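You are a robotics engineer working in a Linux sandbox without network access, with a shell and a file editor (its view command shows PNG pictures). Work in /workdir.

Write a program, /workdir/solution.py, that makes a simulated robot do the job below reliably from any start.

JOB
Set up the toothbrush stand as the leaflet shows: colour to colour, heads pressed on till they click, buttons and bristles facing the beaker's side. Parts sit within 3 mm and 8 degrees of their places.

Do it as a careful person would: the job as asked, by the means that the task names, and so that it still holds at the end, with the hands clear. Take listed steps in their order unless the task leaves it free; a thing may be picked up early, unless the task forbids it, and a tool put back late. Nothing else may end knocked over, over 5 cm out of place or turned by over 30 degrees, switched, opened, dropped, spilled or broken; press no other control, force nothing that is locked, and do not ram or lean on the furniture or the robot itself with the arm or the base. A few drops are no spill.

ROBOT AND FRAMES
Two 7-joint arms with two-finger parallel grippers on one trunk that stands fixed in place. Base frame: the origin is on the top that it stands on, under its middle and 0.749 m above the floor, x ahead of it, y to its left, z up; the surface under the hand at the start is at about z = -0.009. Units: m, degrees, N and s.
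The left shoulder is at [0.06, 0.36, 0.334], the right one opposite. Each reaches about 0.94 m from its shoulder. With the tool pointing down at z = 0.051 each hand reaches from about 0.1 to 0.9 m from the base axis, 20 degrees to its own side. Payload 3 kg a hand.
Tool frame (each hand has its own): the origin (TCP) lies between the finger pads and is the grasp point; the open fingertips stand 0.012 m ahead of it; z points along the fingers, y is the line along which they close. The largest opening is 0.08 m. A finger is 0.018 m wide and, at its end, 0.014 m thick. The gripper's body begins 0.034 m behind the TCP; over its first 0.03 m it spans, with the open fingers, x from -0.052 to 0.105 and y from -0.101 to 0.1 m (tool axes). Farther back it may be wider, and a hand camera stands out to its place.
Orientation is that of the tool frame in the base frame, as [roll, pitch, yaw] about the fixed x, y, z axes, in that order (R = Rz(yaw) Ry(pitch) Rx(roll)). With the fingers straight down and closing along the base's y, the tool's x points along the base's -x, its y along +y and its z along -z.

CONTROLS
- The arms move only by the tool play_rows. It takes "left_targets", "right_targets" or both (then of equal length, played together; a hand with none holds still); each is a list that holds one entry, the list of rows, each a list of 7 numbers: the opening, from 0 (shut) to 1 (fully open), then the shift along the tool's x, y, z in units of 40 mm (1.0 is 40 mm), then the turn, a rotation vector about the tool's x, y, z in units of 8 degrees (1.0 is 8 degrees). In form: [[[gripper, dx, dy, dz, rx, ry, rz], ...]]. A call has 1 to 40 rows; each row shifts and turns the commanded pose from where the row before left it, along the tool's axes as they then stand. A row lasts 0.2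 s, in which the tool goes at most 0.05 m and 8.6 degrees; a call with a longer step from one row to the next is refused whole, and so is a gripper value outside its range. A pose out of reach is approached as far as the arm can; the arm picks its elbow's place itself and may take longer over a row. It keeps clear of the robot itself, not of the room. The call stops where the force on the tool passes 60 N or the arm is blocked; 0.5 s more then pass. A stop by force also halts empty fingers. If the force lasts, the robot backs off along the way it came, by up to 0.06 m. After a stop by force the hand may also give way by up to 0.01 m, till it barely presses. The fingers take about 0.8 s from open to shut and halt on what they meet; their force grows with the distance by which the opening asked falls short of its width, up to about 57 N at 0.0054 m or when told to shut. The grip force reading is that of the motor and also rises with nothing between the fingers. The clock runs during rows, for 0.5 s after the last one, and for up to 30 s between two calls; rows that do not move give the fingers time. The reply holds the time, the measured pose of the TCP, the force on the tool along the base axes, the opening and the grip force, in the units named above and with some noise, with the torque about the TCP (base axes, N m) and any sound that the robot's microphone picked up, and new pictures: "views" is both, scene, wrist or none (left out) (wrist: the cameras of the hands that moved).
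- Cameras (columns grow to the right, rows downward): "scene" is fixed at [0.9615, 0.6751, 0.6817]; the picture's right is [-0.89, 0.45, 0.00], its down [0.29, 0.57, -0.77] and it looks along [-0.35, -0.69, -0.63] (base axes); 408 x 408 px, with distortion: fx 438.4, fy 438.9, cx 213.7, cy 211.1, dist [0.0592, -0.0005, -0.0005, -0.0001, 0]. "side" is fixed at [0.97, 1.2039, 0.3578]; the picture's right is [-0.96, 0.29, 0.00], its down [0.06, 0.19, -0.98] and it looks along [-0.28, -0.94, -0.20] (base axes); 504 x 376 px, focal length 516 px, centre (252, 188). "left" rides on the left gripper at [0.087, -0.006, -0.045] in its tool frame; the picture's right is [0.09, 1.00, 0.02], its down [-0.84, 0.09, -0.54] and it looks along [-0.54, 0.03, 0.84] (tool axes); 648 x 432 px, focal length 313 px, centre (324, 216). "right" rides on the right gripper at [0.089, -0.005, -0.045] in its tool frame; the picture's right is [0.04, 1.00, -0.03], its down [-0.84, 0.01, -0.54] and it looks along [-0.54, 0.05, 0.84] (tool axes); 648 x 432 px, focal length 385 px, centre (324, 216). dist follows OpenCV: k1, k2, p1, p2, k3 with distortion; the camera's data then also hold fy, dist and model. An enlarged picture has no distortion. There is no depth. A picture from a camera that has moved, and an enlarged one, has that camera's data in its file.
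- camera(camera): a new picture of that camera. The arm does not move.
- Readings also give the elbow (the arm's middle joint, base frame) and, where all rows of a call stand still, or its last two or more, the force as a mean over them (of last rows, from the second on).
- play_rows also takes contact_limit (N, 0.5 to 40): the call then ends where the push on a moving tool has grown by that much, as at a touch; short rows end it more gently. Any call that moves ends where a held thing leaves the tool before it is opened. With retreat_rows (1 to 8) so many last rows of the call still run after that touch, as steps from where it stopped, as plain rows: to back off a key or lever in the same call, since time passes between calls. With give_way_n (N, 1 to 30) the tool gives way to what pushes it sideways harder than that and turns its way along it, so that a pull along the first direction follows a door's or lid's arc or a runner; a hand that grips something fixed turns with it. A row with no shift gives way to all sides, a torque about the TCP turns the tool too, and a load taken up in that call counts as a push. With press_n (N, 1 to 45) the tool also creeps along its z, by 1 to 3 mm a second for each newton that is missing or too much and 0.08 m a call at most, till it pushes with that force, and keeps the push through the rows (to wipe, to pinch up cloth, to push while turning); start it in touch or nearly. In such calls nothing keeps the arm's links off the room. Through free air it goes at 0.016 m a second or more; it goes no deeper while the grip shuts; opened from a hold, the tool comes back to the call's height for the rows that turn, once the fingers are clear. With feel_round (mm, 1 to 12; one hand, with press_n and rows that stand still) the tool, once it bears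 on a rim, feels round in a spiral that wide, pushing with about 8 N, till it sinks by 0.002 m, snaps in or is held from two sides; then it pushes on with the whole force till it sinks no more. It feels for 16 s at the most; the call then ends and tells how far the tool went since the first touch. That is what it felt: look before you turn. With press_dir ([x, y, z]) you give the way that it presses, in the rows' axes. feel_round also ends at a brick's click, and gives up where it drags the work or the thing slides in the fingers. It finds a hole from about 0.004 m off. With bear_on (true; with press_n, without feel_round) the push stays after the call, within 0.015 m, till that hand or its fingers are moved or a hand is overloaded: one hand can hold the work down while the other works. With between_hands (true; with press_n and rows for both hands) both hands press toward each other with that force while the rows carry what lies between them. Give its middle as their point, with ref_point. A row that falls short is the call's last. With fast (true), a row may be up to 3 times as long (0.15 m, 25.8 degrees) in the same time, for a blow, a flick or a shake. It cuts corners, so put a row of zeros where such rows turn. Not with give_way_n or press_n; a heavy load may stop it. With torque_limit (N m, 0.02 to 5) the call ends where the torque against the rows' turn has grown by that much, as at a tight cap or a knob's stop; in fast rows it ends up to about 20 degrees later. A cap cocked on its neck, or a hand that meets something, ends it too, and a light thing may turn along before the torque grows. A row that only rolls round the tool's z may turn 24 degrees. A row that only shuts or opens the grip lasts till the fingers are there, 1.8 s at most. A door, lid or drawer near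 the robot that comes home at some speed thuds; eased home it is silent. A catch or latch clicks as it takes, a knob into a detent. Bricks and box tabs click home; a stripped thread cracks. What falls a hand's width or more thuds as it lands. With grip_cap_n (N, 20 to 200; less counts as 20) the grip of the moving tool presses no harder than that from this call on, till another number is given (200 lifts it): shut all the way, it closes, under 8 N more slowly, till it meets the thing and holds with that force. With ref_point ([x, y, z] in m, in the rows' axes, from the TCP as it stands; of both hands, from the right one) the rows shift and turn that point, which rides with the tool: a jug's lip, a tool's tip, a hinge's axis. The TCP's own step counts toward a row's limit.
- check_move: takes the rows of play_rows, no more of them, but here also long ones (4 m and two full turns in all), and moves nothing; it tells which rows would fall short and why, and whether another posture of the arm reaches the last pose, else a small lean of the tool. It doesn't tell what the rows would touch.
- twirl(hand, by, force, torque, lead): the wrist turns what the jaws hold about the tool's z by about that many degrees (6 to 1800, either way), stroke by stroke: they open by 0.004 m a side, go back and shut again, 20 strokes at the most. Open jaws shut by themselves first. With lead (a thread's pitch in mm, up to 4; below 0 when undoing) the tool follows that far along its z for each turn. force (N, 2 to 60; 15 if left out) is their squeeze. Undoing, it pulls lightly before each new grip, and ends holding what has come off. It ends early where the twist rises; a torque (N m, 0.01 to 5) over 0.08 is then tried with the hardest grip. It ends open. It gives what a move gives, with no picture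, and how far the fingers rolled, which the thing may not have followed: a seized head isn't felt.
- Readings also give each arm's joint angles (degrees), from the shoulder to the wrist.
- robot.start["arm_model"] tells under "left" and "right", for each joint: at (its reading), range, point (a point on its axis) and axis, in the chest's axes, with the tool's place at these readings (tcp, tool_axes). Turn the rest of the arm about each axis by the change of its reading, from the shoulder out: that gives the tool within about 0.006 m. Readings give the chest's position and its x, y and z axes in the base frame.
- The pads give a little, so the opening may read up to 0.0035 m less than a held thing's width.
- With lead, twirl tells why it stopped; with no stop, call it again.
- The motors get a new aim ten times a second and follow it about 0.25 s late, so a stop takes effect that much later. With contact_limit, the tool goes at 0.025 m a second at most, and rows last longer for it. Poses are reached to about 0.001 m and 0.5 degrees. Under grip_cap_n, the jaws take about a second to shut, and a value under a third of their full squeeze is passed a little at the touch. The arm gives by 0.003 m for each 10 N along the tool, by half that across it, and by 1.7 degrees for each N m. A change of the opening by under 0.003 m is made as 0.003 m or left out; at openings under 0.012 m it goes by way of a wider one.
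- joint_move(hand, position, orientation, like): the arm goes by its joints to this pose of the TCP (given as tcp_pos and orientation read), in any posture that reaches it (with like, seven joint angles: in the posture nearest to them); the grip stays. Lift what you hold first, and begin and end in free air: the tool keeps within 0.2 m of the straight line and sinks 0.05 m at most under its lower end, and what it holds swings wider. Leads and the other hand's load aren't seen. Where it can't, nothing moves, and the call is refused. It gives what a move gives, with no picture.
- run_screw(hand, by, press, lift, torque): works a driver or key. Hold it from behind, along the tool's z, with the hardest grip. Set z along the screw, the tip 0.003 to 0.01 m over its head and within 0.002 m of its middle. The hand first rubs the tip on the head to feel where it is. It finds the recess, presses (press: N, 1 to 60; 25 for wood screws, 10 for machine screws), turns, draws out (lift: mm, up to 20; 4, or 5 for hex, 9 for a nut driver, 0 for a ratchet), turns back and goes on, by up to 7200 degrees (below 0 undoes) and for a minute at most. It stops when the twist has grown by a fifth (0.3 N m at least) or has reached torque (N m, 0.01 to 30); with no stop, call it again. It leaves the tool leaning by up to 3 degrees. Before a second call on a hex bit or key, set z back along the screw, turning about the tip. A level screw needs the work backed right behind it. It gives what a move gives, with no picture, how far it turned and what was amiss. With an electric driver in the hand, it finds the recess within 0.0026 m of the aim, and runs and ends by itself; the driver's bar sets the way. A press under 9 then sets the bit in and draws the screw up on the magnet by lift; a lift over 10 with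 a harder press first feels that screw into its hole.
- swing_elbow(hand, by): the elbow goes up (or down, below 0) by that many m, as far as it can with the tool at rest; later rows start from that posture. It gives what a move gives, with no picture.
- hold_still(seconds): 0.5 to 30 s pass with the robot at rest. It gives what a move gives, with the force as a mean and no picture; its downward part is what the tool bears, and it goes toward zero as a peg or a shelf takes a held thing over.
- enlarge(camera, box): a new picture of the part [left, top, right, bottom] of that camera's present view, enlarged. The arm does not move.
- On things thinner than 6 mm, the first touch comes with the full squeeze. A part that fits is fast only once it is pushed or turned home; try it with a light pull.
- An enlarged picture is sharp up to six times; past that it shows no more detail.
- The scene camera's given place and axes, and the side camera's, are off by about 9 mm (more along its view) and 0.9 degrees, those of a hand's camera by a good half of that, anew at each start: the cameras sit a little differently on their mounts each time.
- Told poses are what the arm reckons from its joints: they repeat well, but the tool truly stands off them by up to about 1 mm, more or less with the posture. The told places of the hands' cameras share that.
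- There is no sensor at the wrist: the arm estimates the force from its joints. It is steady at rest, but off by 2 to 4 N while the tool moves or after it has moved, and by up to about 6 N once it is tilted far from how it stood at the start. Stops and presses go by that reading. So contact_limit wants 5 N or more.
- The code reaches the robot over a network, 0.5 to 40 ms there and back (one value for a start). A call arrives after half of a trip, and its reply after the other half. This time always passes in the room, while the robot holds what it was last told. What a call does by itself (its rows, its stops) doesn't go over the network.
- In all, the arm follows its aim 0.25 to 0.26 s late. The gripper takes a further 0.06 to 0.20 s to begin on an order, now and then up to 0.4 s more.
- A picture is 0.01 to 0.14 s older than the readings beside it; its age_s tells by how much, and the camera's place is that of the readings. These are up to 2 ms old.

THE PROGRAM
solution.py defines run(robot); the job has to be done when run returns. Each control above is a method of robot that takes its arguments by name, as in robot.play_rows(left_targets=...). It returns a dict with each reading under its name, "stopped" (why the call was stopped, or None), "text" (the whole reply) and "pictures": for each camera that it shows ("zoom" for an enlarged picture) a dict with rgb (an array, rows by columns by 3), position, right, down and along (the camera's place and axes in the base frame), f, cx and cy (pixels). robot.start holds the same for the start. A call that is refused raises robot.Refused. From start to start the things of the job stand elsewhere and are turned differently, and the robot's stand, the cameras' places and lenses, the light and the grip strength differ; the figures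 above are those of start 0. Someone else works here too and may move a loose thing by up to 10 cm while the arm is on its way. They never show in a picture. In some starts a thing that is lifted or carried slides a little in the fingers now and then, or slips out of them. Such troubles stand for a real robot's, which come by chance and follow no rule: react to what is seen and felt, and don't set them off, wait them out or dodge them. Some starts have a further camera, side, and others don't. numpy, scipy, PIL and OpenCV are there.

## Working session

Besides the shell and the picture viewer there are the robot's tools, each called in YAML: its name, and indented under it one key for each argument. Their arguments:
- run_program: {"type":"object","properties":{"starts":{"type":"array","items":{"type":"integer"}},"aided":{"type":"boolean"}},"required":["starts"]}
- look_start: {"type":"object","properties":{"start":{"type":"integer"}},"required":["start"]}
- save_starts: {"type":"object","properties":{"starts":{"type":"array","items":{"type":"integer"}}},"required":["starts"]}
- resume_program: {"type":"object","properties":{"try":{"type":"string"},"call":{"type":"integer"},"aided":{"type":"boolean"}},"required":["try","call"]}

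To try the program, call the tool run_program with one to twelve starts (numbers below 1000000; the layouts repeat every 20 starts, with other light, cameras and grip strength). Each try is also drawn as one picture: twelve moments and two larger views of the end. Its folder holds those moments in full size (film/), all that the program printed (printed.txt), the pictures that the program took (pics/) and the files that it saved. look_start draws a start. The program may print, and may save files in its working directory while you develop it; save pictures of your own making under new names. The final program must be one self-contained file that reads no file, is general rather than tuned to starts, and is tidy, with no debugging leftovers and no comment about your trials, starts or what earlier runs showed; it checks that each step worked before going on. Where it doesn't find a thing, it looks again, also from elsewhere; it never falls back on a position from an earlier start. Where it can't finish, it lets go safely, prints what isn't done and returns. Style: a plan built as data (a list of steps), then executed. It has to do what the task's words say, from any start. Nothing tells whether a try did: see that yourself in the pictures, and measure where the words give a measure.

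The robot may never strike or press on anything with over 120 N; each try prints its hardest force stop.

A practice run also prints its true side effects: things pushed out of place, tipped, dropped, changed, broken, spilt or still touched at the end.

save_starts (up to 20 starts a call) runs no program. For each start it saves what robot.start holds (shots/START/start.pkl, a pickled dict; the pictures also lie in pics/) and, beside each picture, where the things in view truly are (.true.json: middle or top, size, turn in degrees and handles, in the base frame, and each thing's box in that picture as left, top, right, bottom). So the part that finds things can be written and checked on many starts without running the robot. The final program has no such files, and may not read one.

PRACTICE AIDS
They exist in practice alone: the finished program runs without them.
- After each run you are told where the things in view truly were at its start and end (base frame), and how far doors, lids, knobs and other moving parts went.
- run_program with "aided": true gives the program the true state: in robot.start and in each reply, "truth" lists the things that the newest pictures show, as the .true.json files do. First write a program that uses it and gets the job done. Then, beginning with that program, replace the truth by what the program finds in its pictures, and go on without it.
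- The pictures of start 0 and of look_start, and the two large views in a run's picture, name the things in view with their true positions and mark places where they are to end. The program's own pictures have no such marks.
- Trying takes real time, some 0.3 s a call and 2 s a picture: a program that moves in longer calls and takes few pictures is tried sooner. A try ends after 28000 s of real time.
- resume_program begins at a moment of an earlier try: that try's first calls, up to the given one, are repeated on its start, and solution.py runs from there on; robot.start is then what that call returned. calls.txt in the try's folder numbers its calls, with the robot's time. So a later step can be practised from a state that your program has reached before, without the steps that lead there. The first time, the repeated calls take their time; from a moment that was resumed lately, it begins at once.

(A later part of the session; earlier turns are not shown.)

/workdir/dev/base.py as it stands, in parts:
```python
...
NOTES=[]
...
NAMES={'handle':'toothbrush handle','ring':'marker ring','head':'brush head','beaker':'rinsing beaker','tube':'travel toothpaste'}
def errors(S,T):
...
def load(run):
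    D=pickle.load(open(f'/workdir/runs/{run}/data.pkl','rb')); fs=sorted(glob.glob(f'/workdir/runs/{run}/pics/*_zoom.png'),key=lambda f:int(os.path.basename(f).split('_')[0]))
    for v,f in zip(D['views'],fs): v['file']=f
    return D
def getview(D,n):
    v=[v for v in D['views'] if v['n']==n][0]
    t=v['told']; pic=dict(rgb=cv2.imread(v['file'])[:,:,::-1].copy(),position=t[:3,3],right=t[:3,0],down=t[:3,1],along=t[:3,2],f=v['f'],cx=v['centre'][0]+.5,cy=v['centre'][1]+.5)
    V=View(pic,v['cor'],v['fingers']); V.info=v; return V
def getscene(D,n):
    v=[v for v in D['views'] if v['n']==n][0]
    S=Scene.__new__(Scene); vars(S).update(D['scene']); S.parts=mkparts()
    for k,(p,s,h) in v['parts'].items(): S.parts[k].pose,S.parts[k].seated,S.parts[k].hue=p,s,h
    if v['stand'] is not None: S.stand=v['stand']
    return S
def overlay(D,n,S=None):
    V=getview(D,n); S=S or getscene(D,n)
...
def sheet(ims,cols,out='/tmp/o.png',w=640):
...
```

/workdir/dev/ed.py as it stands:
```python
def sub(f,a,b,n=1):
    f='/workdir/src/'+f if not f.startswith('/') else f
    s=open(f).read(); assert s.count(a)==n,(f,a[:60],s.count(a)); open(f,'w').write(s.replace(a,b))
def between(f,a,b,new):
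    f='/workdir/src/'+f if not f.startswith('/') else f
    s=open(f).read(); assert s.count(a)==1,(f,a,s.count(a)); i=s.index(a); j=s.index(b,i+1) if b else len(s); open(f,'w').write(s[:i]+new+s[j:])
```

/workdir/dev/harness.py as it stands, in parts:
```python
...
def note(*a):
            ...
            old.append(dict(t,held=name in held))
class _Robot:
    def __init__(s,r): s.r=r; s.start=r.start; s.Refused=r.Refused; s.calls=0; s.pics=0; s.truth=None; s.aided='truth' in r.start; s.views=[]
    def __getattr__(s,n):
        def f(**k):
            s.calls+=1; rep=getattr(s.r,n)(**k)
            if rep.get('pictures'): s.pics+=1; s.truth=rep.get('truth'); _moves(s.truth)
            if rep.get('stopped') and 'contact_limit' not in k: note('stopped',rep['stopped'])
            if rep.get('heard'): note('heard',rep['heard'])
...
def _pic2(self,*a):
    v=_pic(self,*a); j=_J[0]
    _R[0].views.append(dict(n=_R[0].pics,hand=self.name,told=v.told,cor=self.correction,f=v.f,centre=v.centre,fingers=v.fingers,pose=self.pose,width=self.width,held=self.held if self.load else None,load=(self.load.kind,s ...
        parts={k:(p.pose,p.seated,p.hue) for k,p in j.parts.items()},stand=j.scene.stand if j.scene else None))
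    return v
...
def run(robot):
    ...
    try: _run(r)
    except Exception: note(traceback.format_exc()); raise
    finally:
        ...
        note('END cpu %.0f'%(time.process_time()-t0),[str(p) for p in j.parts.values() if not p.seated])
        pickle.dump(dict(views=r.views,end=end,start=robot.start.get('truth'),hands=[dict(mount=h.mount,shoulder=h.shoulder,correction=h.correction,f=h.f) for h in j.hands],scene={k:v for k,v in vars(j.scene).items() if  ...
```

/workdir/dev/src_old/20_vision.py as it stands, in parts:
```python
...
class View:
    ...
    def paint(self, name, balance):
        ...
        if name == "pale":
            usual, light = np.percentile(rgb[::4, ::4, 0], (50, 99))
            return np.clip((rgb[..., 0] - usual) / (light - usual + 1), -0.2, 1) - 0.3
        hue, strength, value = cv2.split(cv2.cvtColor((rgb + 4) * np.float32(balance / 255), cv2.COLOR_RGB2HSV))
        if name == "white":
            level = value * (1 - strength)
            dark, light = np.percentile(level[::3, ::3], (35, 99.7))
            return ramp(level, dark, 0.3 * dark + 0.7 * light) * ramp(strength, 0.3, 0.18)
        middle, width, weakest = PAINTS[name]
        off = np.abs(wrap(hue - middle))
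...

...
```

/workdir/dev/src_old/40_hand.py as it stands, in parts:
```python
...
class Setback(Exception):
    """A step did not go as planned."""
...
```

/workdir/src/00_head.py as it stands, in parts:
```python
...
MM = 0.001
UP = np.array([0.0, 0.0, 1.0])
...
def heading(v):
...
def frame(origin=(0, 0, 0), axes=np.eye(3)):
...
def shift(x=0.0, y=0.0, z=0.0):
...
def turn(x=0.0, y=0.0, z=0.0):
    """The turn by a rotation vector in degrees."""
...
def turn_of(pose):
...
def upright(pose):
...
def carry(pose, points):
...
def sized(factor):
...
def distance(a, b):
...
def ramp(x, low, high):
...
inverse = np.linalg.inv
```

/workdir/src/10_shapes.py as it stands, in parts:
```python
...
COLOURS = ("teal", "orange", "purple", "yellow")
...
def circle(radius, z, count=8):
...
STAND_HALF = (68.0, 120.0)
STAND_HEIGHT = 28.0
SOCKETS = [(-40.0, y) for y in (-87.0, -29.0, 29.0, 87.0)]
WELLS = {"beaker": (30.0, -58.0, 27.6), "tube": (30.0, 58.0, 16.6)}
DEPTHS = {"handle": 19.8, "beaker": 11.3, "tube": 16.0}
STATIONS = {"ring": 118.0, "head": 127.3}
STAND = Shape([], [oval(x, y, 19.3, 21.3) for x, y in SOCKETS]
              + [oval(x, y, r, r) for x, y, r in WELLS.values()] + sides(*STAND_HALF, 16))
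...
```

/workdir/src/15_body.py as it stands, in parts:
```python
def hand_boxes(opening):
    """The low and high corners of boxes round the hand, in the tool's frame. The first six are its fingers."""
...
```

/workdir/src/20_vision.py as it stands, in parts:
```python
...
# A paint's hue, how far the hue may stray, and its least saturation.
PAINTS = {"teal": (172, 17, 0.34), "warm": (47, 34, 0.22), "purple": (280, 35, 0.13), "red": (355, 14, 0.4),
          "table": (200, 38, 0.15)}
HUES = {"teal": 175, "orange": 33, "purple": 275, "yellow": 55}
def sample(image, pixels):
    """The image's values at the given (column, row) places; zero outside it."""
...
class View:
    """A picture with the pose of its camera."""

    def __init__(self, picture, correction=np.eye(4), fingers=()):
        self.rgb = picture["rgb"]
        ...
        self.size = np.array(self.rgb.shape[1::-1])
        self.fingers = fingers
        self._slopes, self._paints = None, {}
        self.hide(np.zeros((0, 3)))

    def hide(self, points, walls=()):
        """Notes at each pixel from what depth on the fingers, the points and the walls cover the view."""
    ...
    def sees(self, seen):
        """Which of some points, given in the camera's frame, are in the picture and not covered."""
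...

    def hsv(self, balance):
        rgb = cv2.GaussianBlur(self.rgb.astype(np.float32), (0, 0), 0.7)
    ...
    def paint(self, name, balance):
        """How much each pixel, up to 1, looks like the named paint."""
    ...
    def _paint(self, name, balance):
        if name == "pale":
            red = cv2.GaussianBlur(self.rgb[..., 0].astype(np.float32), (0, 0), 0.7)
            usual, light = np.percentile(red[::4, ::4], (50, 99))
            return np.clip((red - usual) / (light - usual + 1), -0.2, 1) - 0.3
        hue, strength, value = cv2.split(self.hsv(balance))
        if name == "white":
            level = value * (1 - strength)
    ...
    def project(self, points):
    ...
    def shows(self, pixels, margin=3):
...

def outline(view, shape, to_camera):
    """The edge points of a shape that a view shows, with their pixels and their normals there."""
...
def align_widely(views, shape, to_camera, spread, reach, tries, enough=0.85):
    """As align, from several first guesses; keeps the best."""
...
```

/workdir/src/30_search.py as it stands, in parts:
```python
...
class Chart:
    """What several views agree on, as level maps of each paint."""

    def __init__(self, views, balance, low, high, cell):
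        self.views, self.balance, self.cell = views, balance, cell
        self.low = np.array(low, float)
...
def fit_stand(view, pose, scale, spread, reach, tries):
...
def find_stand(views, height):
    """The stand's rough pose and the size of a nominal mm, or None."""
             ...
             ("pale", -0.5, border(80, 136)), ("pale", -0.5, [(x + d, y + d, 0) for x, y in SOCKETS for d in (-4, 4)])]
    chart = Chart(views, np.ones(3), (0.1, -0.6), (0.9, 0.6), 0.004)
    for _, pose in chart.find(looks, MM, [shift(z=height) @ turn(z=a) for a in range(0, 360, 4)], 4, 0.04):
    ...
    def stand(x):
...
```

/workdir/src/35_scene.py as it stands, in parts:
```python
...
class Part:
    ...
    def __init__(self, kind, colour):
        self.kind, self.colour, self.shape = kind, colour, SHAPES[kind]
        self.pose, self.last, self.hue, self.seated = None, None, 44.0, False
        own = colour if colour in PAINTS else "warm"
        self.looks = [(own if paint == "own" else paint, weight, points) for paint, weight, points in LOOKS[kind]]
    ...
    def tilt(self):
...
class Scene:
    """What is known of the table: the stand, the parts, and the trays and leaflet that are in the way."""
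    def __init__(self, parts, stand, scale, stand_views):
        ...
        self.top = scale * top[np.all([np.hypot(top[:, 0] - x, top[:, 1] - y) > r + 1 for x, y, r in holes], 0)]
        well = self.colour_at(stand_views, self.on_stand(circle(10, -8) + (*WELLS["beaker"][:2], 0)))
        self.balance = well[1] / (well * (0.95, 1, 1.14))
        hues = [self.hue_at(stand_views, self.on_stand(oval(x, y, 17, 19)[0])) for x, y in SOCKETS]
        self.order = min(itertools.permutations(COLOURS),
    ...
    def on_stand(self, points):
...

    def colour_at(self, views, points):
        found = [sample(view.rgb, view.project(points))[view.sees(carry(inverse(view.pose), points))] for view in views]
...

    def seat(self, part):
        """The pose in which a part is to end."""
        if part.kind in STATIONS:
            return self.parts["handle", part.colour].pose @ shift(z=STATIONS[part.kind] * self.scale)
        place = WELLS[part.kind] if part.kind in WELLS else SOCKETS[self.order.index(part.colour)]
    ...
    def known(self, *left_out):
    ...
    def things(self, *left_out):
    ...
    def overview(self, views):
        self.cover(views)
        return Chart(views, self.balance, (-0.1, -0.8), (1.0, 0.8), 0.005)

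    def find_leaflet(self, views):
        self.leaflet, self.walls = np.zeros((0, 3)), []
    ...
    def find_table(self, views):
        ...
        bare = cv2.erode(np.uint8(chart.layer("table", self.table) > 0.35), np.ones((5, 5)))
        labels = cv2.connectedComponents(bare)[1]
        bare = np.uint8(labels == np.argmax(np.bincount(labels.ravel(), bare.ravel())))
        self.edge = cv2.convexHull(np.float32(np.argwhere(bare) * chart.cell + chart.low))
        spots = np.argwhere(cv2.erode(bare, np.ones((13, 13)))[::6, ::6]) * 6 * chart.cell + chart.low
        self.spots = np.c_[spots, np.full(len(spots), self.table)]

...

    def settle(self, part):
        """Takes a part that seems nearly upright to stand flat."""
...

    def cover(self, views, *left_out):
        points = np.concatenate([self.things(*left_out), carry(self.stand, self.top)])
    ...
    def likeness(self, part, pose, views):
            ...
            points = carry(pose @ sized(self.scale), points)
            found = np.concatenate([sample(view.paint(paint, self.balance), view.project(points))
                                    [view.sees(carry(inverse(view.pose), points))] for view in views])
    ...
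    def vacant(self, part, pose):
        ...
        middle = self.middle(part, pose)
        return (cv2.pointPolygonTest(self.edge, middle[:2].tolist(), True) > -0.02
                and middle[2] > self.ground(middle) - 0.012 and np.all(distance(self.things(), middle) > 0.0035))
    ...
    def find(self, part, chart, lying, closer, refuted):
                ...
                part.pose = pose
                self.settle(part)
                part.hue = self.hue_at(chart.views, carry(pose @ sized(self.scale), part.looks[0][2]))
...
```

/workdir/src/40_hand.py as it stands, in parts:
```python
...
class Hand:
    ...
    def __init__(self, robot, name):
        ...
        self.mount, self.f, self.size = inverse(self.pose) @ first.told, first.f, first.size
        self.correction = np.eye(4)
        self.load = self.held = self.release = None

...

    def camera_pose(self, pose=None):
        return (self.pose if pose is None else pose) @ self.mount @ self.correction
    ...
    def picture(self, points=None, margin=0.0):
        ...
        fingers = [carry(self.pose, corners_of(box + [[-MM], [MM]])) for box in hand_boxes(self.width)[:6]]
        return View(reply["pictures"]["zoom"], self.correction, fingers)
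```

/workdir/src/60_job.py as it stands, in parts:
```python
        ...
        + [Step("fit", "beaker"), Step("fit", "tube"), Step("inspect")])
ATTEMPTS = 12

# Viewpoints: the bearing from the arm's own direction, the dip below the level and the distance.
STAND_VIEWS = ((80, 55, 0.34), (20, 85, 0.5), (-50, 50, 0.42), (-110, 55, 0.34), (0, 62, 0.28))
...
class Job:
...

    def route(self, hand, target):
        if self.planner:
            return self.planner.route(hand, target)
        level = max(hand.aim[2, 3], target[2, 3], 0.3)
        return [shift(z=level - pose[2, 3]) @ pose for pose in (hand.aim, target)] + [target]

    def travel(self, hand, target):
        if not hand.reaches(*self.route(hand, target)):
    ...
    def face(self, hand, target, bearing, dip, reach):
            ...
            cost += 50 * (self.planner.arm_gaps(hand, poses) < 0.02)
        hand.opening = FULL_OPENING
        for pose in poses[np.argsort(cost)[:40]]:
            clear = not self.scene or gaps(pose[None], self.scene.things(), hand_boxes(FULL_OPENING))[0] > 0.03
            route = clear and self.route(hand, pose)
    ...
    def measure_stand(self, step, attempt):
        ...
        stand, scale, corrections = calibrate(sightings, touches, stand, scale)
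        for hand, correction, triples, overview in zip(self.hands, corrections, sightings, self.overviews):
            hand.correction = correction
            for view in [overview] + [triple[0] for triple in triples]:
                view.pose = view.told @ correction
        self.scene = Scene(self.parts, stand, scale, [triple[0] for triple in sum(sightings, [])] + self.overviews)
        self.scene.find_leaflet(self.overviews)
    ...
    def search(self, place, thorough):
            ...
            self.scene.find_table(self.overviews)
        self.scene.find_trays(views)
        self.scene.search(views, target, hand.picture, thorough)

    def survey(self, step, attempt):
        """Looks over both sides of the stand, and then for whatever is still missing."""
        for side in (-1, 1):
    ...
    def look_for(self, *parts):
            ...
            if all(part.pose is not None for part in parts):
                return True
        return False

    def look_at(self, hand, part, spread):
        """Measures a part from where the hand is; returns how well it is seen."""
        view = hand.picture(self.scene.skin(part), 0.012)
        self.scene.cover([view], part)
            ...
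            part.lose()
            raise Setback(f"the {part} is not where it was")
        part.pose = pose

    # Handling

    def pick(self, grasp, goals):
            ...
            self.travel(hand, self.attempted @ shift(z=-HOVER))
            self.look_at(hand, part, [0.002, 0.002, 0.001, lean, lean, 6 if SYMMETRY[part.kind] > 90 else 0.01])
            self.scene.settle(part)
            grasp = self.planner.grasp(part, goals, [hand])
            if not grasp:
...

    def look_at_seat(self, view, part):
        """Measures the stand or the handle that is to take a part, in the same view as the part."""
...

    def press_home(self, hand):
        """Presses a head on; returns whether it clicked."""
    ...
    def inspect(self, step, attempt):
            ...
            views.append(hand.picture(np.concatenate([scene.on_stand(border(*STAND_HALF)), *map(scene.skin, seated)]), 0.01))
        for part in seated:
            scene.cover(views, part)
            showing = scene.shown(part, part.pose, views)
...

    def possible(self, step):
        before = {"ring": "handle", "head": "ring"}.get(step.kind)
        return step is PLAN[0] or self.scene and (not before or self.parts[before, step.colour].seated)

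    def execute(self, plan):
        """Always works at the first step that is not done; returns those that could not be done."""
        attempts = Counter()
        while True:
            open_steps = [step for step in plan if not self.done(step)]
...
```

```bash
cd /workdir && cp -r src dev/src_014 && cat > /tmp/e.py <<'E'
exec(open('/workdir/dev/ed.py').read())
import re
# --- a balance per camera
f='20_vision.py'
sub(f,'''"red": (355, 14, 0.4),
          "table": (200, 38, 0.15)}''','''"red": (355, 14, 0.4)}''')
sub(f,'def __init__(self, picture, correction=np.eye(4), fingers=()):','def __init__(self, picture, correction=np.eye(4), fingers=(), balance=np.ones(3)):')
sub(f,'self.fingers = fingers\n','self.fingers, self.balance = fingers, balance\n')
between(f,'    def hsv(self, balance):','        if name == "pale":','''    def paint(self, name):
        """How much each pixel, up to 1, looks like the named paint."""
        if name not in self._paints:
            self._paints[name] = self._paint(name).astype(np.float32)
        return self._paints[name]

    def _paint(self, name):
        rgb = cv2.GaussianBlur(self.rgb.astype(np.float32), (0, 0), 0.7)
''')
sub(f,'''            red = cv2.GaussianBlur(self.rgb[..., 0].astype(np.float32), (0, 0), 0.7)
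            usual, light = np.percentile(red[::4, ::4], (50, 99))
            return np.clip((red - usual) / (light - usual + 1), -0.2, 1) - 0.3
        hue, strength, value = cv2.split(self.hsv(balance))
''','''            usual, light = np.percentile(rgb[::4, ::4, 0], (50, 99))
            return np.clip((rgb[..., 0] - usual) / (light - usual + 1), -0.2, 1) - 0.3
        hue, strength, value = cv2.split(cv2.cvtColor((rgb + 4) * np.float32(self.balance / 255), cv2.COLOR_RGB2HSV))
        if name == "table":
            blue = strength * ramp(np.abs(hue - 203), 45, 35)
            usual = max(np.percentile(blue[::4, ::4], 88), 0.12)
            return ramp(blue, 0.3 * usual, 0.65 * usual)
''')
sub(f,'''def outline(view, shape, to_camera):''','''def colour_at(views, points):
    """The mean shares of red, green and blue at some points."""
    raw, balanced = [np.full((1, 3), 255.0)], [np.ones((1, 3))]
    for view in views:
        raw.append(sample(view.rgb, view.project(points))[view.sees(carry(inverse(view.pose), points))] + 4.0)
        balanced.append(raw[-1] * view.balance)
    raw, balanced = np.concatenate(raw), np.concatenate(balanced)
    return np.average(balanced / balanced.sum(1, keepdims=True), 0, 1.02 - ramp(raw.max(1), 235, 255))


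def hue_at(views, points):
    return cv2.cvtColor(np.float32([[colour_at(views, points)]]), cv2.COLOR_RGB2HSV)[0, 0, 0]


def outline(view, shape, to_camera):''')
f='30_search.py'
sub(f,'''    def __init__(self, views, balance, low, high, cell):
        self.views, self.balance, self.cell = views, balance, cell''','''    def __init__(self, views, low, high, cell):
        self.views, self.cell = views, cell''')
sub(f,'view.paint(paint, self.balance)','view.paint(paint)')
sub(f,'Chart(views, np.ones(3), (0.1','Chart(views, (0.1')
f='35_scene.py'
s=open('/workdir/src/'+f).read()
s=s.replace(', self.balance)',')').replace('Chart(views, self.balance, ','Chart(views, ').replace('self.hue_at(','hue_at(')
open('/workdir/src/'+f,'w').write(s)
between(f,'        well = self.colour_at(','        hues = [','')
between(f,'    def colour_at(self','    def seat(self','')
# --- the table's outline
between(f,'        labels = cv2.connectedComponents(bare)[1]','        spots = np.argwhere(','''        labels = cv2.connectedComponents(bare)[1]
        bare = np.uint8(np.bincount(labels.ravel(), bare.ravel())[labels] * chart.cell ** 2 > 0.03)
        inside = [np.argwhere(bare) * chart.cell + chart.low, self.ledges()[:, :2]]
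        self.edge = cv2.convexHull(np.float32(np.concatenate(inside)))
''')
sub(f,'middle[:2].tolist(), True) > -0.02','middle[:2].tolist(), True) > -0.04')
# --- a stand that was moved
sub(f,'''    def find_leaflet(self, views):''','''    def follow_stand(self, views):
        """Finds the stand anew if it has been moved, and takes its parts along; returns whether it is seen."""
        def fitted(pose, slack):
            def to_camera(x, view):
                k = 3 + 2 * views.index(view)
                return shift(*x[k:k + 2]) @ inverse(view.pose) @ pose @ shift(*x[:2]) @ turn(z=x[2]) @ sized(self.scale)

            spread = [slack, slack, 500 * slack] + [0.6 * MM] * (2 * len(views))
            x, share, _ = align_widely(views, STAND, to_camera, spread, slack, 4, 0.7)
            return pose @ shift(*x[:2]) @ turn(z=x[2]), share

        self.cover(views)
        pose, share = fitted(self.stand, 0.003)
        if share < 0.55:
            self.cover(views, *self.known())
            found = find_stand(views, self.stand[2, 3])
            if not found:
                return False
            pose = fitted(shift(z=self.stand[2, 3] - found[0][2, 3]) @ upright(found[0]), 0.005)[0]
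        note("follow stand %.2f" % share, (pose[:3, 3] - self.stand[:3, 3]) * 1e3, turn_of(inverse(self.stand) @ pose))
        if distance(carry(pose, self.top), carry(self.stand, self.top)).max() > 2.5 * MM:
            for part in self.known():
                part.pose = pose @ inverse(self.stand) @ part.pose if part.seated else part.pose
            self.stand = pose
        return True

    def find_leaflet(self, views):''')
sub(f,'''            return self.parts["handle", part.colour].pose @ shift(z=STATIONS[part.kind] * self.scale)''',
'''            place = carry(self.parts["handle", part.colour].pose, UP * STATIONS[part.kind] * self.scale)
            return frame(place, self.stand[:3, :3])''')
between(f,'    def settle(self, part):','    def cover(self','''    def settle(self, part, view):
        """Takes a part that seems nearly upright in a view to stand flat, and on the ground if it is near to it."""
        if part.tilt() < (6 if part.kind == "ring" else 2.5):
            middle, flat = self.middle(part), upright(part.pose)
            flat = shift(*middle - self.middle(part, flat)) @ flat
            sight, sink = middle - view.pose[:3, 3], self.ground(middle) - flat[2, 3]
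            part.pose = shift(*sight * sink / min(sight[2], -0.03)) @ flat if -3.5 * MM < sink < 2.5 * MM else flat

''')
sub(f,'self.settle(part)','self.settle(part, views[0])')
sub(f,'''self.pose, self.last, self.hue, self.seated = None, None, 44.0, False''','''self.pose, self.last, self.hue, self.seated = None, None, 44.0, False
        self.vain_searches = 0''')
sub(f,'''                part.pose = pose
                self.settle''','''                part.pose, part.vain_searches = pose, 0
                self.settle''')
f='40_hand.py'
sub(f,'self.correction = np.eye(4)\n','self.correction, self.balance = np.eye(4), np.ones(3)\n')
sub(f,'self.correction, fingers)','self.correction, fingers, self.balance)')
sub(f,'''    def camera_pose(self''','''    def tune(self, correction, views, white):
        """Adopts the camera's true mounting, and balances its colours on points of the stand that its views show."""
        for view in views:
            view.pose = view.told @ correction
        colour = colour_at(views, white) / STAND_TINT
        self.correction, self.balance = correction, self.balance * colour[1] / colour
        for view in views:
            view.balance = self.balance

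    def camera_pose(self''')
sub('10_shapes.py','STAND_HEIGHT = 28.0\n','STAND_HEIGHT = 28.0\nSTAND_TINT = (1.05, 1.0, 0.88)\n')
f='60_job.py'
between(f,'            hand.correction = correction\n','        self.scene = Scene(','''            hand.tune(correction, [overview] + [triple[0] for triple in triples], well)
''')
sub(f,'''        for hand, correction, triples, overview in zip''','''        well = carry(stand, (circle(10, -8) + (*WELLS["beaker"][:2], 0)) * scale)
        for hand, correction, triples, overview in zip''')
sub(f,'''        hand.opening = FULL_OPENING
        for pose in poses[''','''        if not hand.load:
            hand.opening = FULL_OPENING
        for pose in poses[''')
sub(f,'''self.scene.things(), hand_boxes(FULL_OPENING))[0] > 0.03''','''self.scene.things(hand.load), self.planner.boxes(hand))[0] > 0.03''')
sub('50_plan.py','''    def route(self, hand, target):
        """A way to the target that bends round the shoulder and rises just high enough to clear everything."""
        boxes = hand_boxes(max(hand.width, hand.opening))
        if hand.load:
            skin = self.scene.skin(hand.load, hand.held)
            boxes = np.r_[boxes, [[skin.min(0), skin.max(0)]]]
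''','''    def boxes(self, hand):
        """Boxes round a hand and what it holds."""
        boxes = hand_boxes(max(hand.width, hand.opening))
        if not hand.load:
            return boxes
        skin = self.scene.skin(hand.load, hand.held)
        return np.r_[boxes, [[skin.min(0), skin.max(0)]]]

    def route(self, hand, target):
        """A way to the target that bends round the shoulder and rises just high enough to clear everything."""
        boxes = self.boxes(hand)
''')
sub(f,'''        self.scene.find_trays(views)
        self.scene.search(''','''        self.scene.find_trays(views)
        showing = [view for view in views if view.shows(view.project(carry(self.scene.stand, self.scene.top))).mean() > 0.7]
        if len(showing) > 1:
            self.scene.follow_stand(showing)
        self.scene.search(''')
sub(f,'''    def survey(self, step, attempt):''','''    def look_for_stand(self, hand):
        if not self.scene.follow_stand(self.look_round(hand, self.scene.stand[:3, 3], SEARCH_VIEWS)):
            raise Setback("the stand is not in sight")

    def survey(self, step, attempt):''')
sub(f,'''                return True
        return False

    def look_at(''','''                return True
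        for part in self.parts.values():
            part.vain_searches += part.pose is None
        return False

    def look_at(''')
sub(f,'"""Measures a part from where the hand is; returns how well it is seen."""','"""Measures a part from where the hand is; returns the view."""')
sub(f,'''            raise Setback(f"the {part} is not where it was")
        part.pose = pose
''','''            raise Setback(f"the {part} is not where it was")
        part.pose = pose
        return view
''')
sub(f,'''            self.look_at(hand, part, [0.002, 0.002, 0.001, lean, lean, 6 if SYMMETRY[part.kind] > 90 else 0.01])
            self.scene.settle(part)
''','''            view = self.look_at(hand, part, [0.002, 0.002, 0.001, lean, lean, 6 if SYMMETRY[part.kind] > 90 else 0.01])
            self.scene.settle(part, view)
''')
between(f,'    def look_at_seat(self, view, part):','    def press_home(','''    def look_at_seat(self, hand):
        """Measures the held part and, in the same view, the stand or handle that is to take it; returns whether that is seen."""
        part, scene = hand.load, self.scene
        view = self.look_in_hand(hand, carry(scene.seat(part), circle(0.02 if part.kind in STATIONS else 0.05, -0.015)))
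        if part.kind in STATIONS:
            handle = self.parts["handle", part.colour]
            scene.cover([view], handle)
            pose, share = scene.fit(handle, handle.pose, [view], [0.001, 0.001, 0.0004, 0.1, 0.1, 0.1], 0.002, 4)
            note("  handle %.2f" % share, (pose[:3, 3] - handle.pose[:3, 3]) * 1e3)
            handle.pose = pose if share > 0.45 else handle.pose
        else:
            view.hide(scene.things())
            pose, share = fit_stand(view, scene.stand, scene.scale, [0.001, 0.001, 1e-5, 1e-3, 1e-3, 0.2], 0.002, 0)
            note("  stand %.2f" % share, (pose[:3, 3] - scene.stand[:3, 3]) * 1e3)
            scene.stand = pose if share > 0.45 else scene.stand
        return share > 0.45

    def carry_to_seat(self, hand, height):
        """Brings the held part over its seat; returns the turn about its axis with which it is to go in."""
        part = hand.load
        goal = self.planner.goal(hand, part, inverse(hand.held), hand.release, self.planner.seats(part))[1]
        self.travel(hand, shift(z=height) @ goal @ inverse(hand.held))
        return inverse(self.scene.seat(part)) @ goal

    def lower_into_seat(self, hand):
        """Lines the held part up with its seat and lowers it till it rests there."""
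        part, scene = hand.load, self.scene
        travel = (147 - STATIONS[part.kind] if part.kind in STATIONS else DEPTHS[part.kind]) * scene.scale
        entered = travel - 3 * MM if part.kind == "head" else 2.5 * MM
        spin = self.carry_to_seat(hand, travel + 0.02)
        if not self.look_at_seat(hand):
            self.look_for_stand(hand)
            spin = self.carry_to_seat(hand, travel + 0.02)
            self.look_at_seat(hand)

        def over(height, aside=(0, 0)):
            return shift(*aside, height) @ scene.seat(part) @ spin @ inverse(hand.held)

        for aside in MM * np.array([(0, 0), (0, 0), (1.5, 0), (-1.5, 0), (0, 1.5), (0, -1.5)]):
            hand.move(over(travel + 0.016, aside), over(travel + 0.005, aside), step=0.005)
            for _ in range(2):
                hand.feel(over(-0.008, aside))
                offset = inverse(scene.seat(part)) @ hand.pose @ hand.held
                note("  lowered", offset[:3, 3] * 1e3, hand.force)
                if offset[2, 3] < entered:
                    return
            hand.move(over(travel + 0.02), step=0.006)
            self.look_at_seat(hand)
        raise Setback(f"the {part} does not go into its place")

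''')
sub(f,'''        for part in seated:
            scene.cover(views, part)''','''        if not scene.follow_stand(views):
            self.look_for_stand(hand)
            raise Setback("the stand was moved")
        for part in seated:
            scene.cover(views, part)''')
between(f,'    def possible(self, step):','    def execute(','''    def possible(self, step):
        if step.action != "fit":
            return step is PLAN[0] or self.scene is not None
        before = {"ring": "handle", "head": "ring"}.get(step.kind)
        return (self.scene is not None and (not before or self.parts[before, step.colour].seated)
                and self.parts[step.kind, step.colour].vain_searches < VAIN_SEARCHES)

''')
sub(f,'ATTEMPTS = 12\n','ATTEMPTS = 12\nVAIN_SEARCHES = 3\n')
# --- dev
h='/workdir/dev/harness.py'
sub(h,"cor=self.correction,","cor=self.correction,bal=self.balance,")
sub(h,"correction=h.correction,","correction=h.correction,balance=h.balance,")
sub(h,"stand=j.scene.stand if j.scene else None))","stand=j.scene.stand if j.scene else None,trays=list(j.scene.trays) if j.scene else None))")
sub(h,"if rep.get('stopped') and 'contact_limit' not in k: note('stopped',rep['stopped'])","if rep.get('stopped') and ('contact_limit' not in k or rep['stopped'][:14] not in _SAID or '60 N' in rep['stopped']): _SAID[rep['stopped'][:14]]=1; note('stopped',rep['stopped'])")
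sub(h,"s.calls+=1; rep=","s.calls+=1\n            if s.pics>_MAXP or s.calls>1500: raise _Abort()\n            rep=")
sub(h,"class _Robot:","_MAXP=220\nclass _Abort(BaseException): pass\nclass _Robot:")
sub(h,"    except Exception: note(","    except _Abort: note('ABORT END')\n    except Exception: note(")
b='/workdir/dev/base.py'
sub(b,"V=View(pic,v['cor'],v['fingers']);","h=D['hands'][v['hand']=='right']; V=View(pic,h['correction'],v['fingers'],h.get('balance',np.ones(3)));")
sub(b,"    if v['stand'] is not None: S.stand=v['stand']\n","    if v['stand'] is not None: S.stand=v['stand']\n    if v.get('trays') is not None: S.trays=v['trays']\n")
sub(b,"    for v,f in zip(D['views'],fs): v['file']=f\n","""    for v,f in zip(D['views'],fs): v['file']=f
    D['n0']=n0=[v['n'] for v in D['views'] if v['stand'] is not None][0]
    if 'balance' not in D['hands'][0]:
        S=getscene(D,n0)
        for h,name in zip(D['hands'],('left','right')):
            V=[getview(D,k) for k in range(n0-12,n0)]; c=colour_at([v for v in V if v.info['hand']==name],S.on_stand(circle(10,-8)+(*WELLS['beaker'][:2],0)))/STAND_TINT
            h['balance']=c[1]/c
""")
E
python3 /tmp/e.py && sh build.sh; grep -h "  stand \|  handle " runs/014_start10[12469]/log.txt | awk '{print $3,$4}' | grep -v "(" | sort -k2 -n | head -8
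cat > dev/t9.py <<'E'
# offline survey on the pictures of runs
exec(open('dev/base.py').read())
for r in sys.argv[1:]:
    if r=='-v': continue
    D=load(r); n=D['n0']; S=getscene(D,n); NOTES.clear(); t=time.time()
    wide=[v['n'] for v in D['views'] if v['n']>=n and v['f']<1.3*min(u['f'] for u in D['views'] if u['hand']==v['hand'])][:8]
    O=[getview(D,n-14),getview(D,n-13)]
    S.trays=[]; S.find_leaflet(O); S.find_trays(O)
    for g,end in ((wide[:4],wide[4]),(wide[4:],wide[7]+14)):
        V=[getview(D,k) for k in g]; O+=V
        Z=[v for v in D['views'] if g[-1]<=v['n']<end and distance(v['told'][:3,3],V[-1].told[:3,3])<.002]
        def closer(points,m):
            c=[getview(D,z['n']) for z in Z]; c=[v for v in c if v.shows(v.project(points)).all()] or [getview(D,g[-1])]
            return max(c,key=lambda v:v.f)
        S.find_leaflet(O); S.find_table(O); S.find_trays(V)
        e=V[-1].pose; c=e[:3,3]+e[:3,2]*(S.table+.03-e[2,3])/e[2,2]
        sh=[view for view in V if view.shows(view.project(carry(S.stand,S.top))).mean()>0.7]
        if len(sh)>1: S.follow_stand(sh)
        S.search(V,c,closer,False)
    print(r,'%.0fs'%(time.time()-t),'area %.2f'%cv2.contourArea(S.edge),len(S.spots),len(S.trays),errors(S,V[-1].info['truth']) if V[-1].info['truth'] else [str(p) for p in S.parts.values() if p.pose is None],[x for x in NOTES if 'follow' in x])
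    if '-v' in sys.argv: print('\n'.join(NOTES))
E
python3 dev/t9.py 014_start100 014_start101 014_start102 014_start103 014_start104 014_start105 014_start106 014_start109
```

```text
stand 0.69
stand 0.72
stand 0.73
handle 0.76
stand 0.76
handle 0.77
handle 0.77
handle 0.79
014_start100 10s area 0.84 279 2 ['handle (purple) [-1.31  0.44 -0.6 ] yaw -49 tilt 0/0'] ['follow stand 0.90 [0.66 0.54 0.  ] [ 0.    0.   -0.05]', 'follow stand 0.98 [-0.39  0.52  0.  ] [0.   0.   0.02]']
014_start101 11s area 0.78 241 2 ['ring (orange) [30.09 37.55  0.37] yaw 0 tilt 0/0'] ['follow stand 0.93 [ 0.   -0.23  0.  ] [ 0.   0.  -0.1]', 'follow stand 0.96 [-0.14  0.4   0.  ] [0.   0.   0.03]']
014_start102 10s area 0.80 263 2 [] ['follow stand 0.92 [ 0.4  -0.11  0.  ] [ 0.    0.   -0.05]', 'follow stand 0.99 [-0.53  1.22  0.  ] [0.   0.   0.05]']
014_start103 8s area 0.72 247 2 ['handle (yellow) [ 0.88  0.05 -0.45] yaw -155 tilt 0/0', 'ring (purple) MISSING'] ['follow stand 0.97 [ 0.83 -1.03  0.  ] [ 0.    0.   -0.09]', 'follow stand 0.95 [0.06 0.95 0.  ] [0.   0.   0.02]']
014_start104 10s area 0.76 209 2 ['ring (orange) [-210.48    3.96    4.37] yaw 0 tilt 0/0'] ['follow stand 0.92 [-0.04  0.5   0.  ] [ 0.    0.   -0.07]', 'follow stand 0.96 [0.11 0.06 0.  ] [0.   0.   0.06]']
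014_start105 10s area 0.78 239 2 ['ring (orange) [-241.57  122.95    3.37] yaw 0 tilt 0/0'] ['follow stand 0.94 [0.66 0.14 0.  ] [ 0.    0.   -0.04]', 'follow stand 0.98 [-0.15  0.28  0.  ] [0.   0.   0.02]']
014_start106 8s area 0.89 293 2 [] ['follow stand 0.84 [0.03 0.15 0.  ] [ 0.    0.   -0.11]', 'follow stand 0.96 [-0.04  0.34  0.  ] [0.   0.   0.09]']
014_start109 9s area 0.78 262 2 ['ring (yellow) [  74.88 -204.57    3.97] yaw 0 tilt 0/0'] ['follow stand 0.85 [-0.06  1.15  0.  ] [ 0.    0.   -0.05]', 'follow stand 0.94 [-0.07 -0.1   0.  ] [0.   0.   0.07]']
```

```bash
cd /workdir && python3 dev/t9.py -v 014_start101 014_start103 014_start104 014_start105 014_start109 | grep -A1 "ring (\|^014" | grep -v "^--\|^tray\|teal" | cut -c1-100 | sed 's/  */ /g'; for r in 101 104 105; do grep -A1 " ring (orange) 0" runs/014_start$r/log.txt | head -6; done
```

```text
014_start101 9s area 0.78 241 2 ['ring (orange) [30.09 37.55 0.37] yaw 0 tilt 0/0'] ['follow stand 
 ring (orange) 0.46 0.15 [ 708.64 -393.14 -6.59] 0.97
 ring (orange) 0.43 0.17 [ 708.38 -506.87 1.08] 0.98
 ring (orange) 0.41 0.19 [ 711.69 -320.97 -6.42] 0.97
 ring (orange) 0.41 0.21 [ 720.67 -204.99 -10.03] 0.98
 ring (yellow) 0.46 0.15 [ 708.64 -393.14 -6.59] 0.97
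 ring (yellow) 0.43 0.17 [ 708.38 -506.87 1.08] 0.98
 ring (yellow) 0.41 0.19 [ 711.69 -320.97 -6.42] 0.97
 ring (yellow) 0.41 0.21 [ 720.67 -204.99 -10.03] 0.98
 closer 0.90 [705. 96.54 -5.87] 1.0
 ring (orange) 1.36 0.79 [592.41 196.62 -1.84] 1.0
 closer 0.84 [591.85 196.78 0.86] 1.0
 ring (purple) 1.31 0.85 [468.4 280.5 -1.64] 1.0
 closer 0.84 [468.62 281.1 -0.83] 1.0
 ring (yellow) 1.36 0.85 [592.62 196.42 -1.08] 1.0
 closer 0.82 [591.83 196.84 0.9 ] 1.0
014_start103 8s area 0.72 247 2 ['handle (yellow) [ 0.88 0.05 -0.45] yaw -155 tilt 0/0', 'ring (pur
 closer 1.00 [450.69 299.47 -10.97] 1.0
 ring (orange) 1.31 0.93 [648.2 174.55 -5.45] 1.0
 closer 0.87 [647.58 174.93 -3.28] 1.0
 ring (purple) 1.16 0.78 [578.3 302.41 -9.38] 0.99
 closer 0.58 [579.38 303.96 -10.32] 1.0
 ring (purple) 0.26 0.18 [567.54 289.69 -4.17] 0.99
 ring (yellow) 1.30 0.94 [417.16 245.97 -5.08] 1.0
 closer 1.00 [416.75 245.47 -5.95] 1.0
014_start104 9s area 0.76 209 2 ['ring (orange) [-210.48 3.96 4.37] yaw 0 tilt 0/0'] ['follow 
 ring (orange) 0.47 0.33 [ 619.28 -571.51 0.47] 0.97
 ring (orange) 0.45 0.25 [ 632.79 -386.09 -4.87] 0.97
 ring (orange) 0.45 0.19 [ 630.44 -368.36 -2.46] 0.97
 ring (orange) 0.44 0.26 [ 634.34 -349.3 -5.21] 0.97
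 ring (orange) 0.44 0.25 [ 632.53 -402.06 -5.51] 0.97
 ring (yellow) 0.47 0.33 [ 619.28 -571.51 0.47] 0.97
 ring (yellow) 0.45 0.25 [ 632.79 -386.09 -4.87] 0.97
 ring (yellow) 0.45 0.19 [ 630.44 -368.36 -2.46] 0.97
 ring (yellow) 0.44 0.26 [ 634.34 -349.3 -5.21] 0.97
 ring (yellow) 0.44 0.25 [ 632.53 -402.06 -5.51] 0.97
 closer 0.88 [611.09 387.73 -2.78] 1.0
 ring (orange) 1.34 0.94 [410.85 294.31 1.87] 1.0
 closer 0.92 [411.02 294.09 4.09] 1.0
 ring (purple) 1.33 0.98 [381.46 210.81 2.03] 1.0
 closer 0.89 [382.03 210.61 2.03] 1.0
 ring (yellow) 1.34 0.92 [411.03 294.15 1.77] 1.0
 closer 0.91 [411.26 294.07 3.75] 1.0
014_start105 9s area 0.78 239 2 ['ring (orange) [-241.57 122.95 3.37] yaw 0 tilt 0/0'] ['follow 
 ring (orange) 0.47 0.17 [ 744.86 -478.27 -3.37] 0.99
 ring (orange) 0.46 0.13 [700.97 62.1 -4.38] 0.98
 ring (orange) 0.45 0.15 [ 735.85 -347.3 -4.37] 0.98
 ring (orange) 0.43 0.14 [ 723.04 -198.05 -4.09] 0.97
 ring (orange) 0.41 0.14 [ 732.89 -313.6 -3.79] 0.98
 ring (yellow) 0.47 0.17 [ 744.86 -478.27 -3.37] 0.99
 ring (yellow) 0.46 0.13 [700.97 62.1 -4.38] 0.98
 ring (yellow) 0.45 0.15 [ 735.85 -347.3 -4.37] 0.98
 ring (yellow) 0.43 0.14 [ 723.04 -198.05 -4.09] 0.97
 ring (yellow) 0.41 0.14 [ 732.89 -313.6 -3.79] 0.98
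 closer 0.98 [421.15 359.54 0.47] 1.0
 ring (orange) 1.30 0.99 [396.44 468.18 1.38] 1.0
 closer 0.99 [396.42 467.98 1.94] 1.0
 ring (purple) 1.18 0.90 [623.72 515.81 -1.82] 1.0
 closer 0.83 [623.91 515.81 -2.03] 1.0
 ring (yellow) 1.30 1.00 [396.37 468.31 1.27] 1.0
 closer 1.00 [396.5 468.05 1.63] 1.0
014_start109 10s area 0.78 262 2 ['ring (yellow) [ 74.88 -204.57 3.97] yaw 0 tilt 0/0'] ['follow
 ring (orange) 0.57 0.38 [ 785.69 -493.8 -3.96] 0.99
 closer 0.15 [ 783.06 -495.57 -4.74] 0.99
 ring (orange) 0.55 0.24 [ 745.81 -500.41 2.74] 1.0
 ring (orange) 0.52 0.27 [ 716.91 -505.74 2.33] 0.99
 ring (orange) 0.50 0.28 [ 780.43 -370.2 -0.7 ] 0.99
 ring (orange) 0.50 0.31 [ 753.51 -215.72 -2.31] 0.98
 ring (yellow) 0.57 0.38 [ 785.69 -493.8 -3.96] 0.99
 closer 0.15 [ 783.06 -495.57 -4.74] 0.99
 ring (yellow) 0.55 0.24 [ 745.81 -500.41 2.74] 1.0
 ring (yellow) 0.52 0.27 [ 716.91 -505.74 2.33] 0.99
 ring (yellow) 0.50 0.28 [ 780.43 -370.2 -0.7 ] 0.99
 ring (yellow) 0.50 0.31 [ 753.51 -215.72 -2.31] 0.98
 closer 0.87 [548.88 316.36 2.59] 1.0
 ring (orange) 1.30 0.97 [579.2 292.55 2.48] 1.0
 closer 0.87 [579. 292.6 3.9] 1.0
 ring (purple) 1.30 0.96 [378.11 345.93 2.39] 1.0
 closer 0.86 [378.53 346.11 2.43] 1.0
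 ring (yellow) 1.30 0.97 [579.21 292.54 2.22] 1.0
 closer 0.87 [579.12 292.61 3.71] 1.0
[64 p18]   ring (orange) 0.52 0.24 [ 714.6 -388.8    0.1] 0.98
[64 p18]   ring (orange) 0.47 0.19 [ 708.4 -505.7    1.5] 0.98
[64 p18]   ring (orange) 0.45 0.21 [ 711.7 -320.8   -6.4] 0.96
[64 p18]   ring (yellow) 0.52 0.24 [ 714.6 -388.8    0.1] 0.98
--
[188 p48] look ring (orange) 0.98 1.22 [-0.  -0.3 -1. ] [ 0.5  1.3 -0. ]
[65 p19]   ring (orange) 0.47 0.33 [ 621.6 -573.    -1.9] 0.97
[65 p19]   ring (orange) 0.45 0.25 [ 632.8 -386.1   -4.9] 0.98
[65 p19]   ring (orange) 0.45 0.26 [ 634.3 -349.7   -5.1] 0.97
[65 p19]   ring (orange) 0.45 0.26 [ 633.7 -369.5   -5.3] 0.97
[65 p19]   ring (orange) 0.45 0.17 [645.2 -35.7  -5. ] 0.96
[65 p19]   ring (yellow) 0.47 0.33 [ 621.6 -573.    -1.9] 0.97
[64 p18]   ring (orange) 0.39 0.14 [ 744.8 -478.2   -3.3] 0.99
[64 p18]   ring (orange) 0.39 0.12 [700.9  62.5  -4.3] 0.98
[64 p18]   ring (orange) 0.38 0.13 [ 735.8 -346.5   -4.3] 0.98
[64 p18]   ring (orange) 0.38 0.13 [ 723.  -197.9   -4.1] 0.97
[64 p18]   ring (orange) 0.37 0.12 [ 732.9 -313.8   -3.8] 0.98
[64 p18]   ring (yellow) 0.39 0.14 [ 744.8 -478.2   -3.3] 0.99
```

```bash
cd /workdir && cat > /tmp/e.py <<'E'
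exec(open('/workdir/dev/ed.py').read())
between('35_scene.py','        middle = self.middle(part, pose)\n        return (cv2.pointPoly','    def in_seat(','''        middle, skin = self.middle(part, pose), cKDTree(self.skin(part, pose))
        if any(np.median(skin.query(self.skin(other))[0]) < 4 * MM for other in self.known() if other.kind == part.kind):
            return False
        return (cv2.pointPolygonTest(self.edge, middle[:2].tolist(), True) > -0.03
                and middle[2] > self.ground(middle) - 0.012 and np.all(distance(self.things(), middle) > 0.0035))

''')
E
python3 /tmp/e.py; cat > /tmp/a.py <<'E'
exec(open('dev/base.py').read())
ims=[]
for r,c in ((100,'purple'),(103,'yellow')):
    D=load(f'014_start{r}'); n=D['n0']; S=getscene(D,n)
    V=[getview(D,k) for k in range(n,n+4)]
    T=[t for t in V[-1].info['truth'] if t['name']==NAMES['handle']]
    for t,cc in zip(T,COLOURS): S.parts['handle',cc].pose=shift(*t['centre'])@turn(z=t['yaw']-90)@shift(z=-73.5*S.scale)
    p=S.parts['handle',c]; S.cover(V,p)
    print([round(v.sees(carry(inverse(v.pose),S.skin(p))).mean(),2) for v in V],[round(heading(carry(inverse(p.pose),v.pose[:3,3]))) for v in V])
    for v in V:
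        print(np.array([S.panel_match(p,p.pose@turn(z=a),[v]) for a in range(-180,180,20)]))
        m=v.project(S.middle(p)).astype(int); 
        im=cv2.getRectSubPix(v.rgb[:,:,::-1].copy(),(130,130),m.astype(float)); pa=cv2.getRectSubPix(np.uint8(255*np.dstack([v.paint(p.looks[0][0])]*2+[v.cover<2])),(130,130),m.astype(float))
        ims.append(np.vstack([im,pa]))
sheet(ims,8,w=200)
E
python3 /tmp/a.py
```

```text
[np.float64(0.5), np.float64(0.47), np.float64(1.0), np.float64(1.0)] [-71, -135, 38, 159]
[ 0.    0.   -0.02 -0.03 -0.15 -0.07 -0.02  0.    0.    0.    0.    0.    0.    0.    0.    0.    0.    0.  ]
[0.   0.   0.04 0.06 0.12 0.15 0.12 0.   0.   0.   0.   0.   0.   0.   0.   0.   0.   0.  ]
[ 0.    0.    0.    0.    0.    0.    0.    0.07  0.15  0.16 -0.01 -0.2  -0.32 -0.31 -0.24 -0.1   0.    0.  ]
[-0.13 -0.04  0.06  0.    0.    0.    0.    0.    0.    0.    0.    0.    0.   -0.06 -0.16 -0.21 -0.23 -0.24]
[np.float64(0.36), np.float64(1.0), np.float64(1.0), np.float64(1.0)] [38, -11, 109, 8]
[ 0.    0.    0.    0.    0.    0.    0.    0.02  0.04  0.03  0.02  0.02 -0.02 -0.02 -0.02 -0.02  0.    0.  ]
[ 0.    0.    0.    0.    0.   -0.22 -0.34 -0.17 -0.01  0.09 -0.11 -0.24 -0.23  0.    0.    0.    0.    0.  ]
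[-0.12  0.    0.    0.    0.    0.    0.    0.    0.    0.    0.   -0.23 -0.32 -0.38 -0.4  -0.4  -0.37 -0.24]
[ 0.    0.    0.    0.    0.    0.   -0.08 -0.13 -0.13 -0.11 -0.13 -0.14 -0.12 -0.06  0.    0.    0.    0.  ]
```

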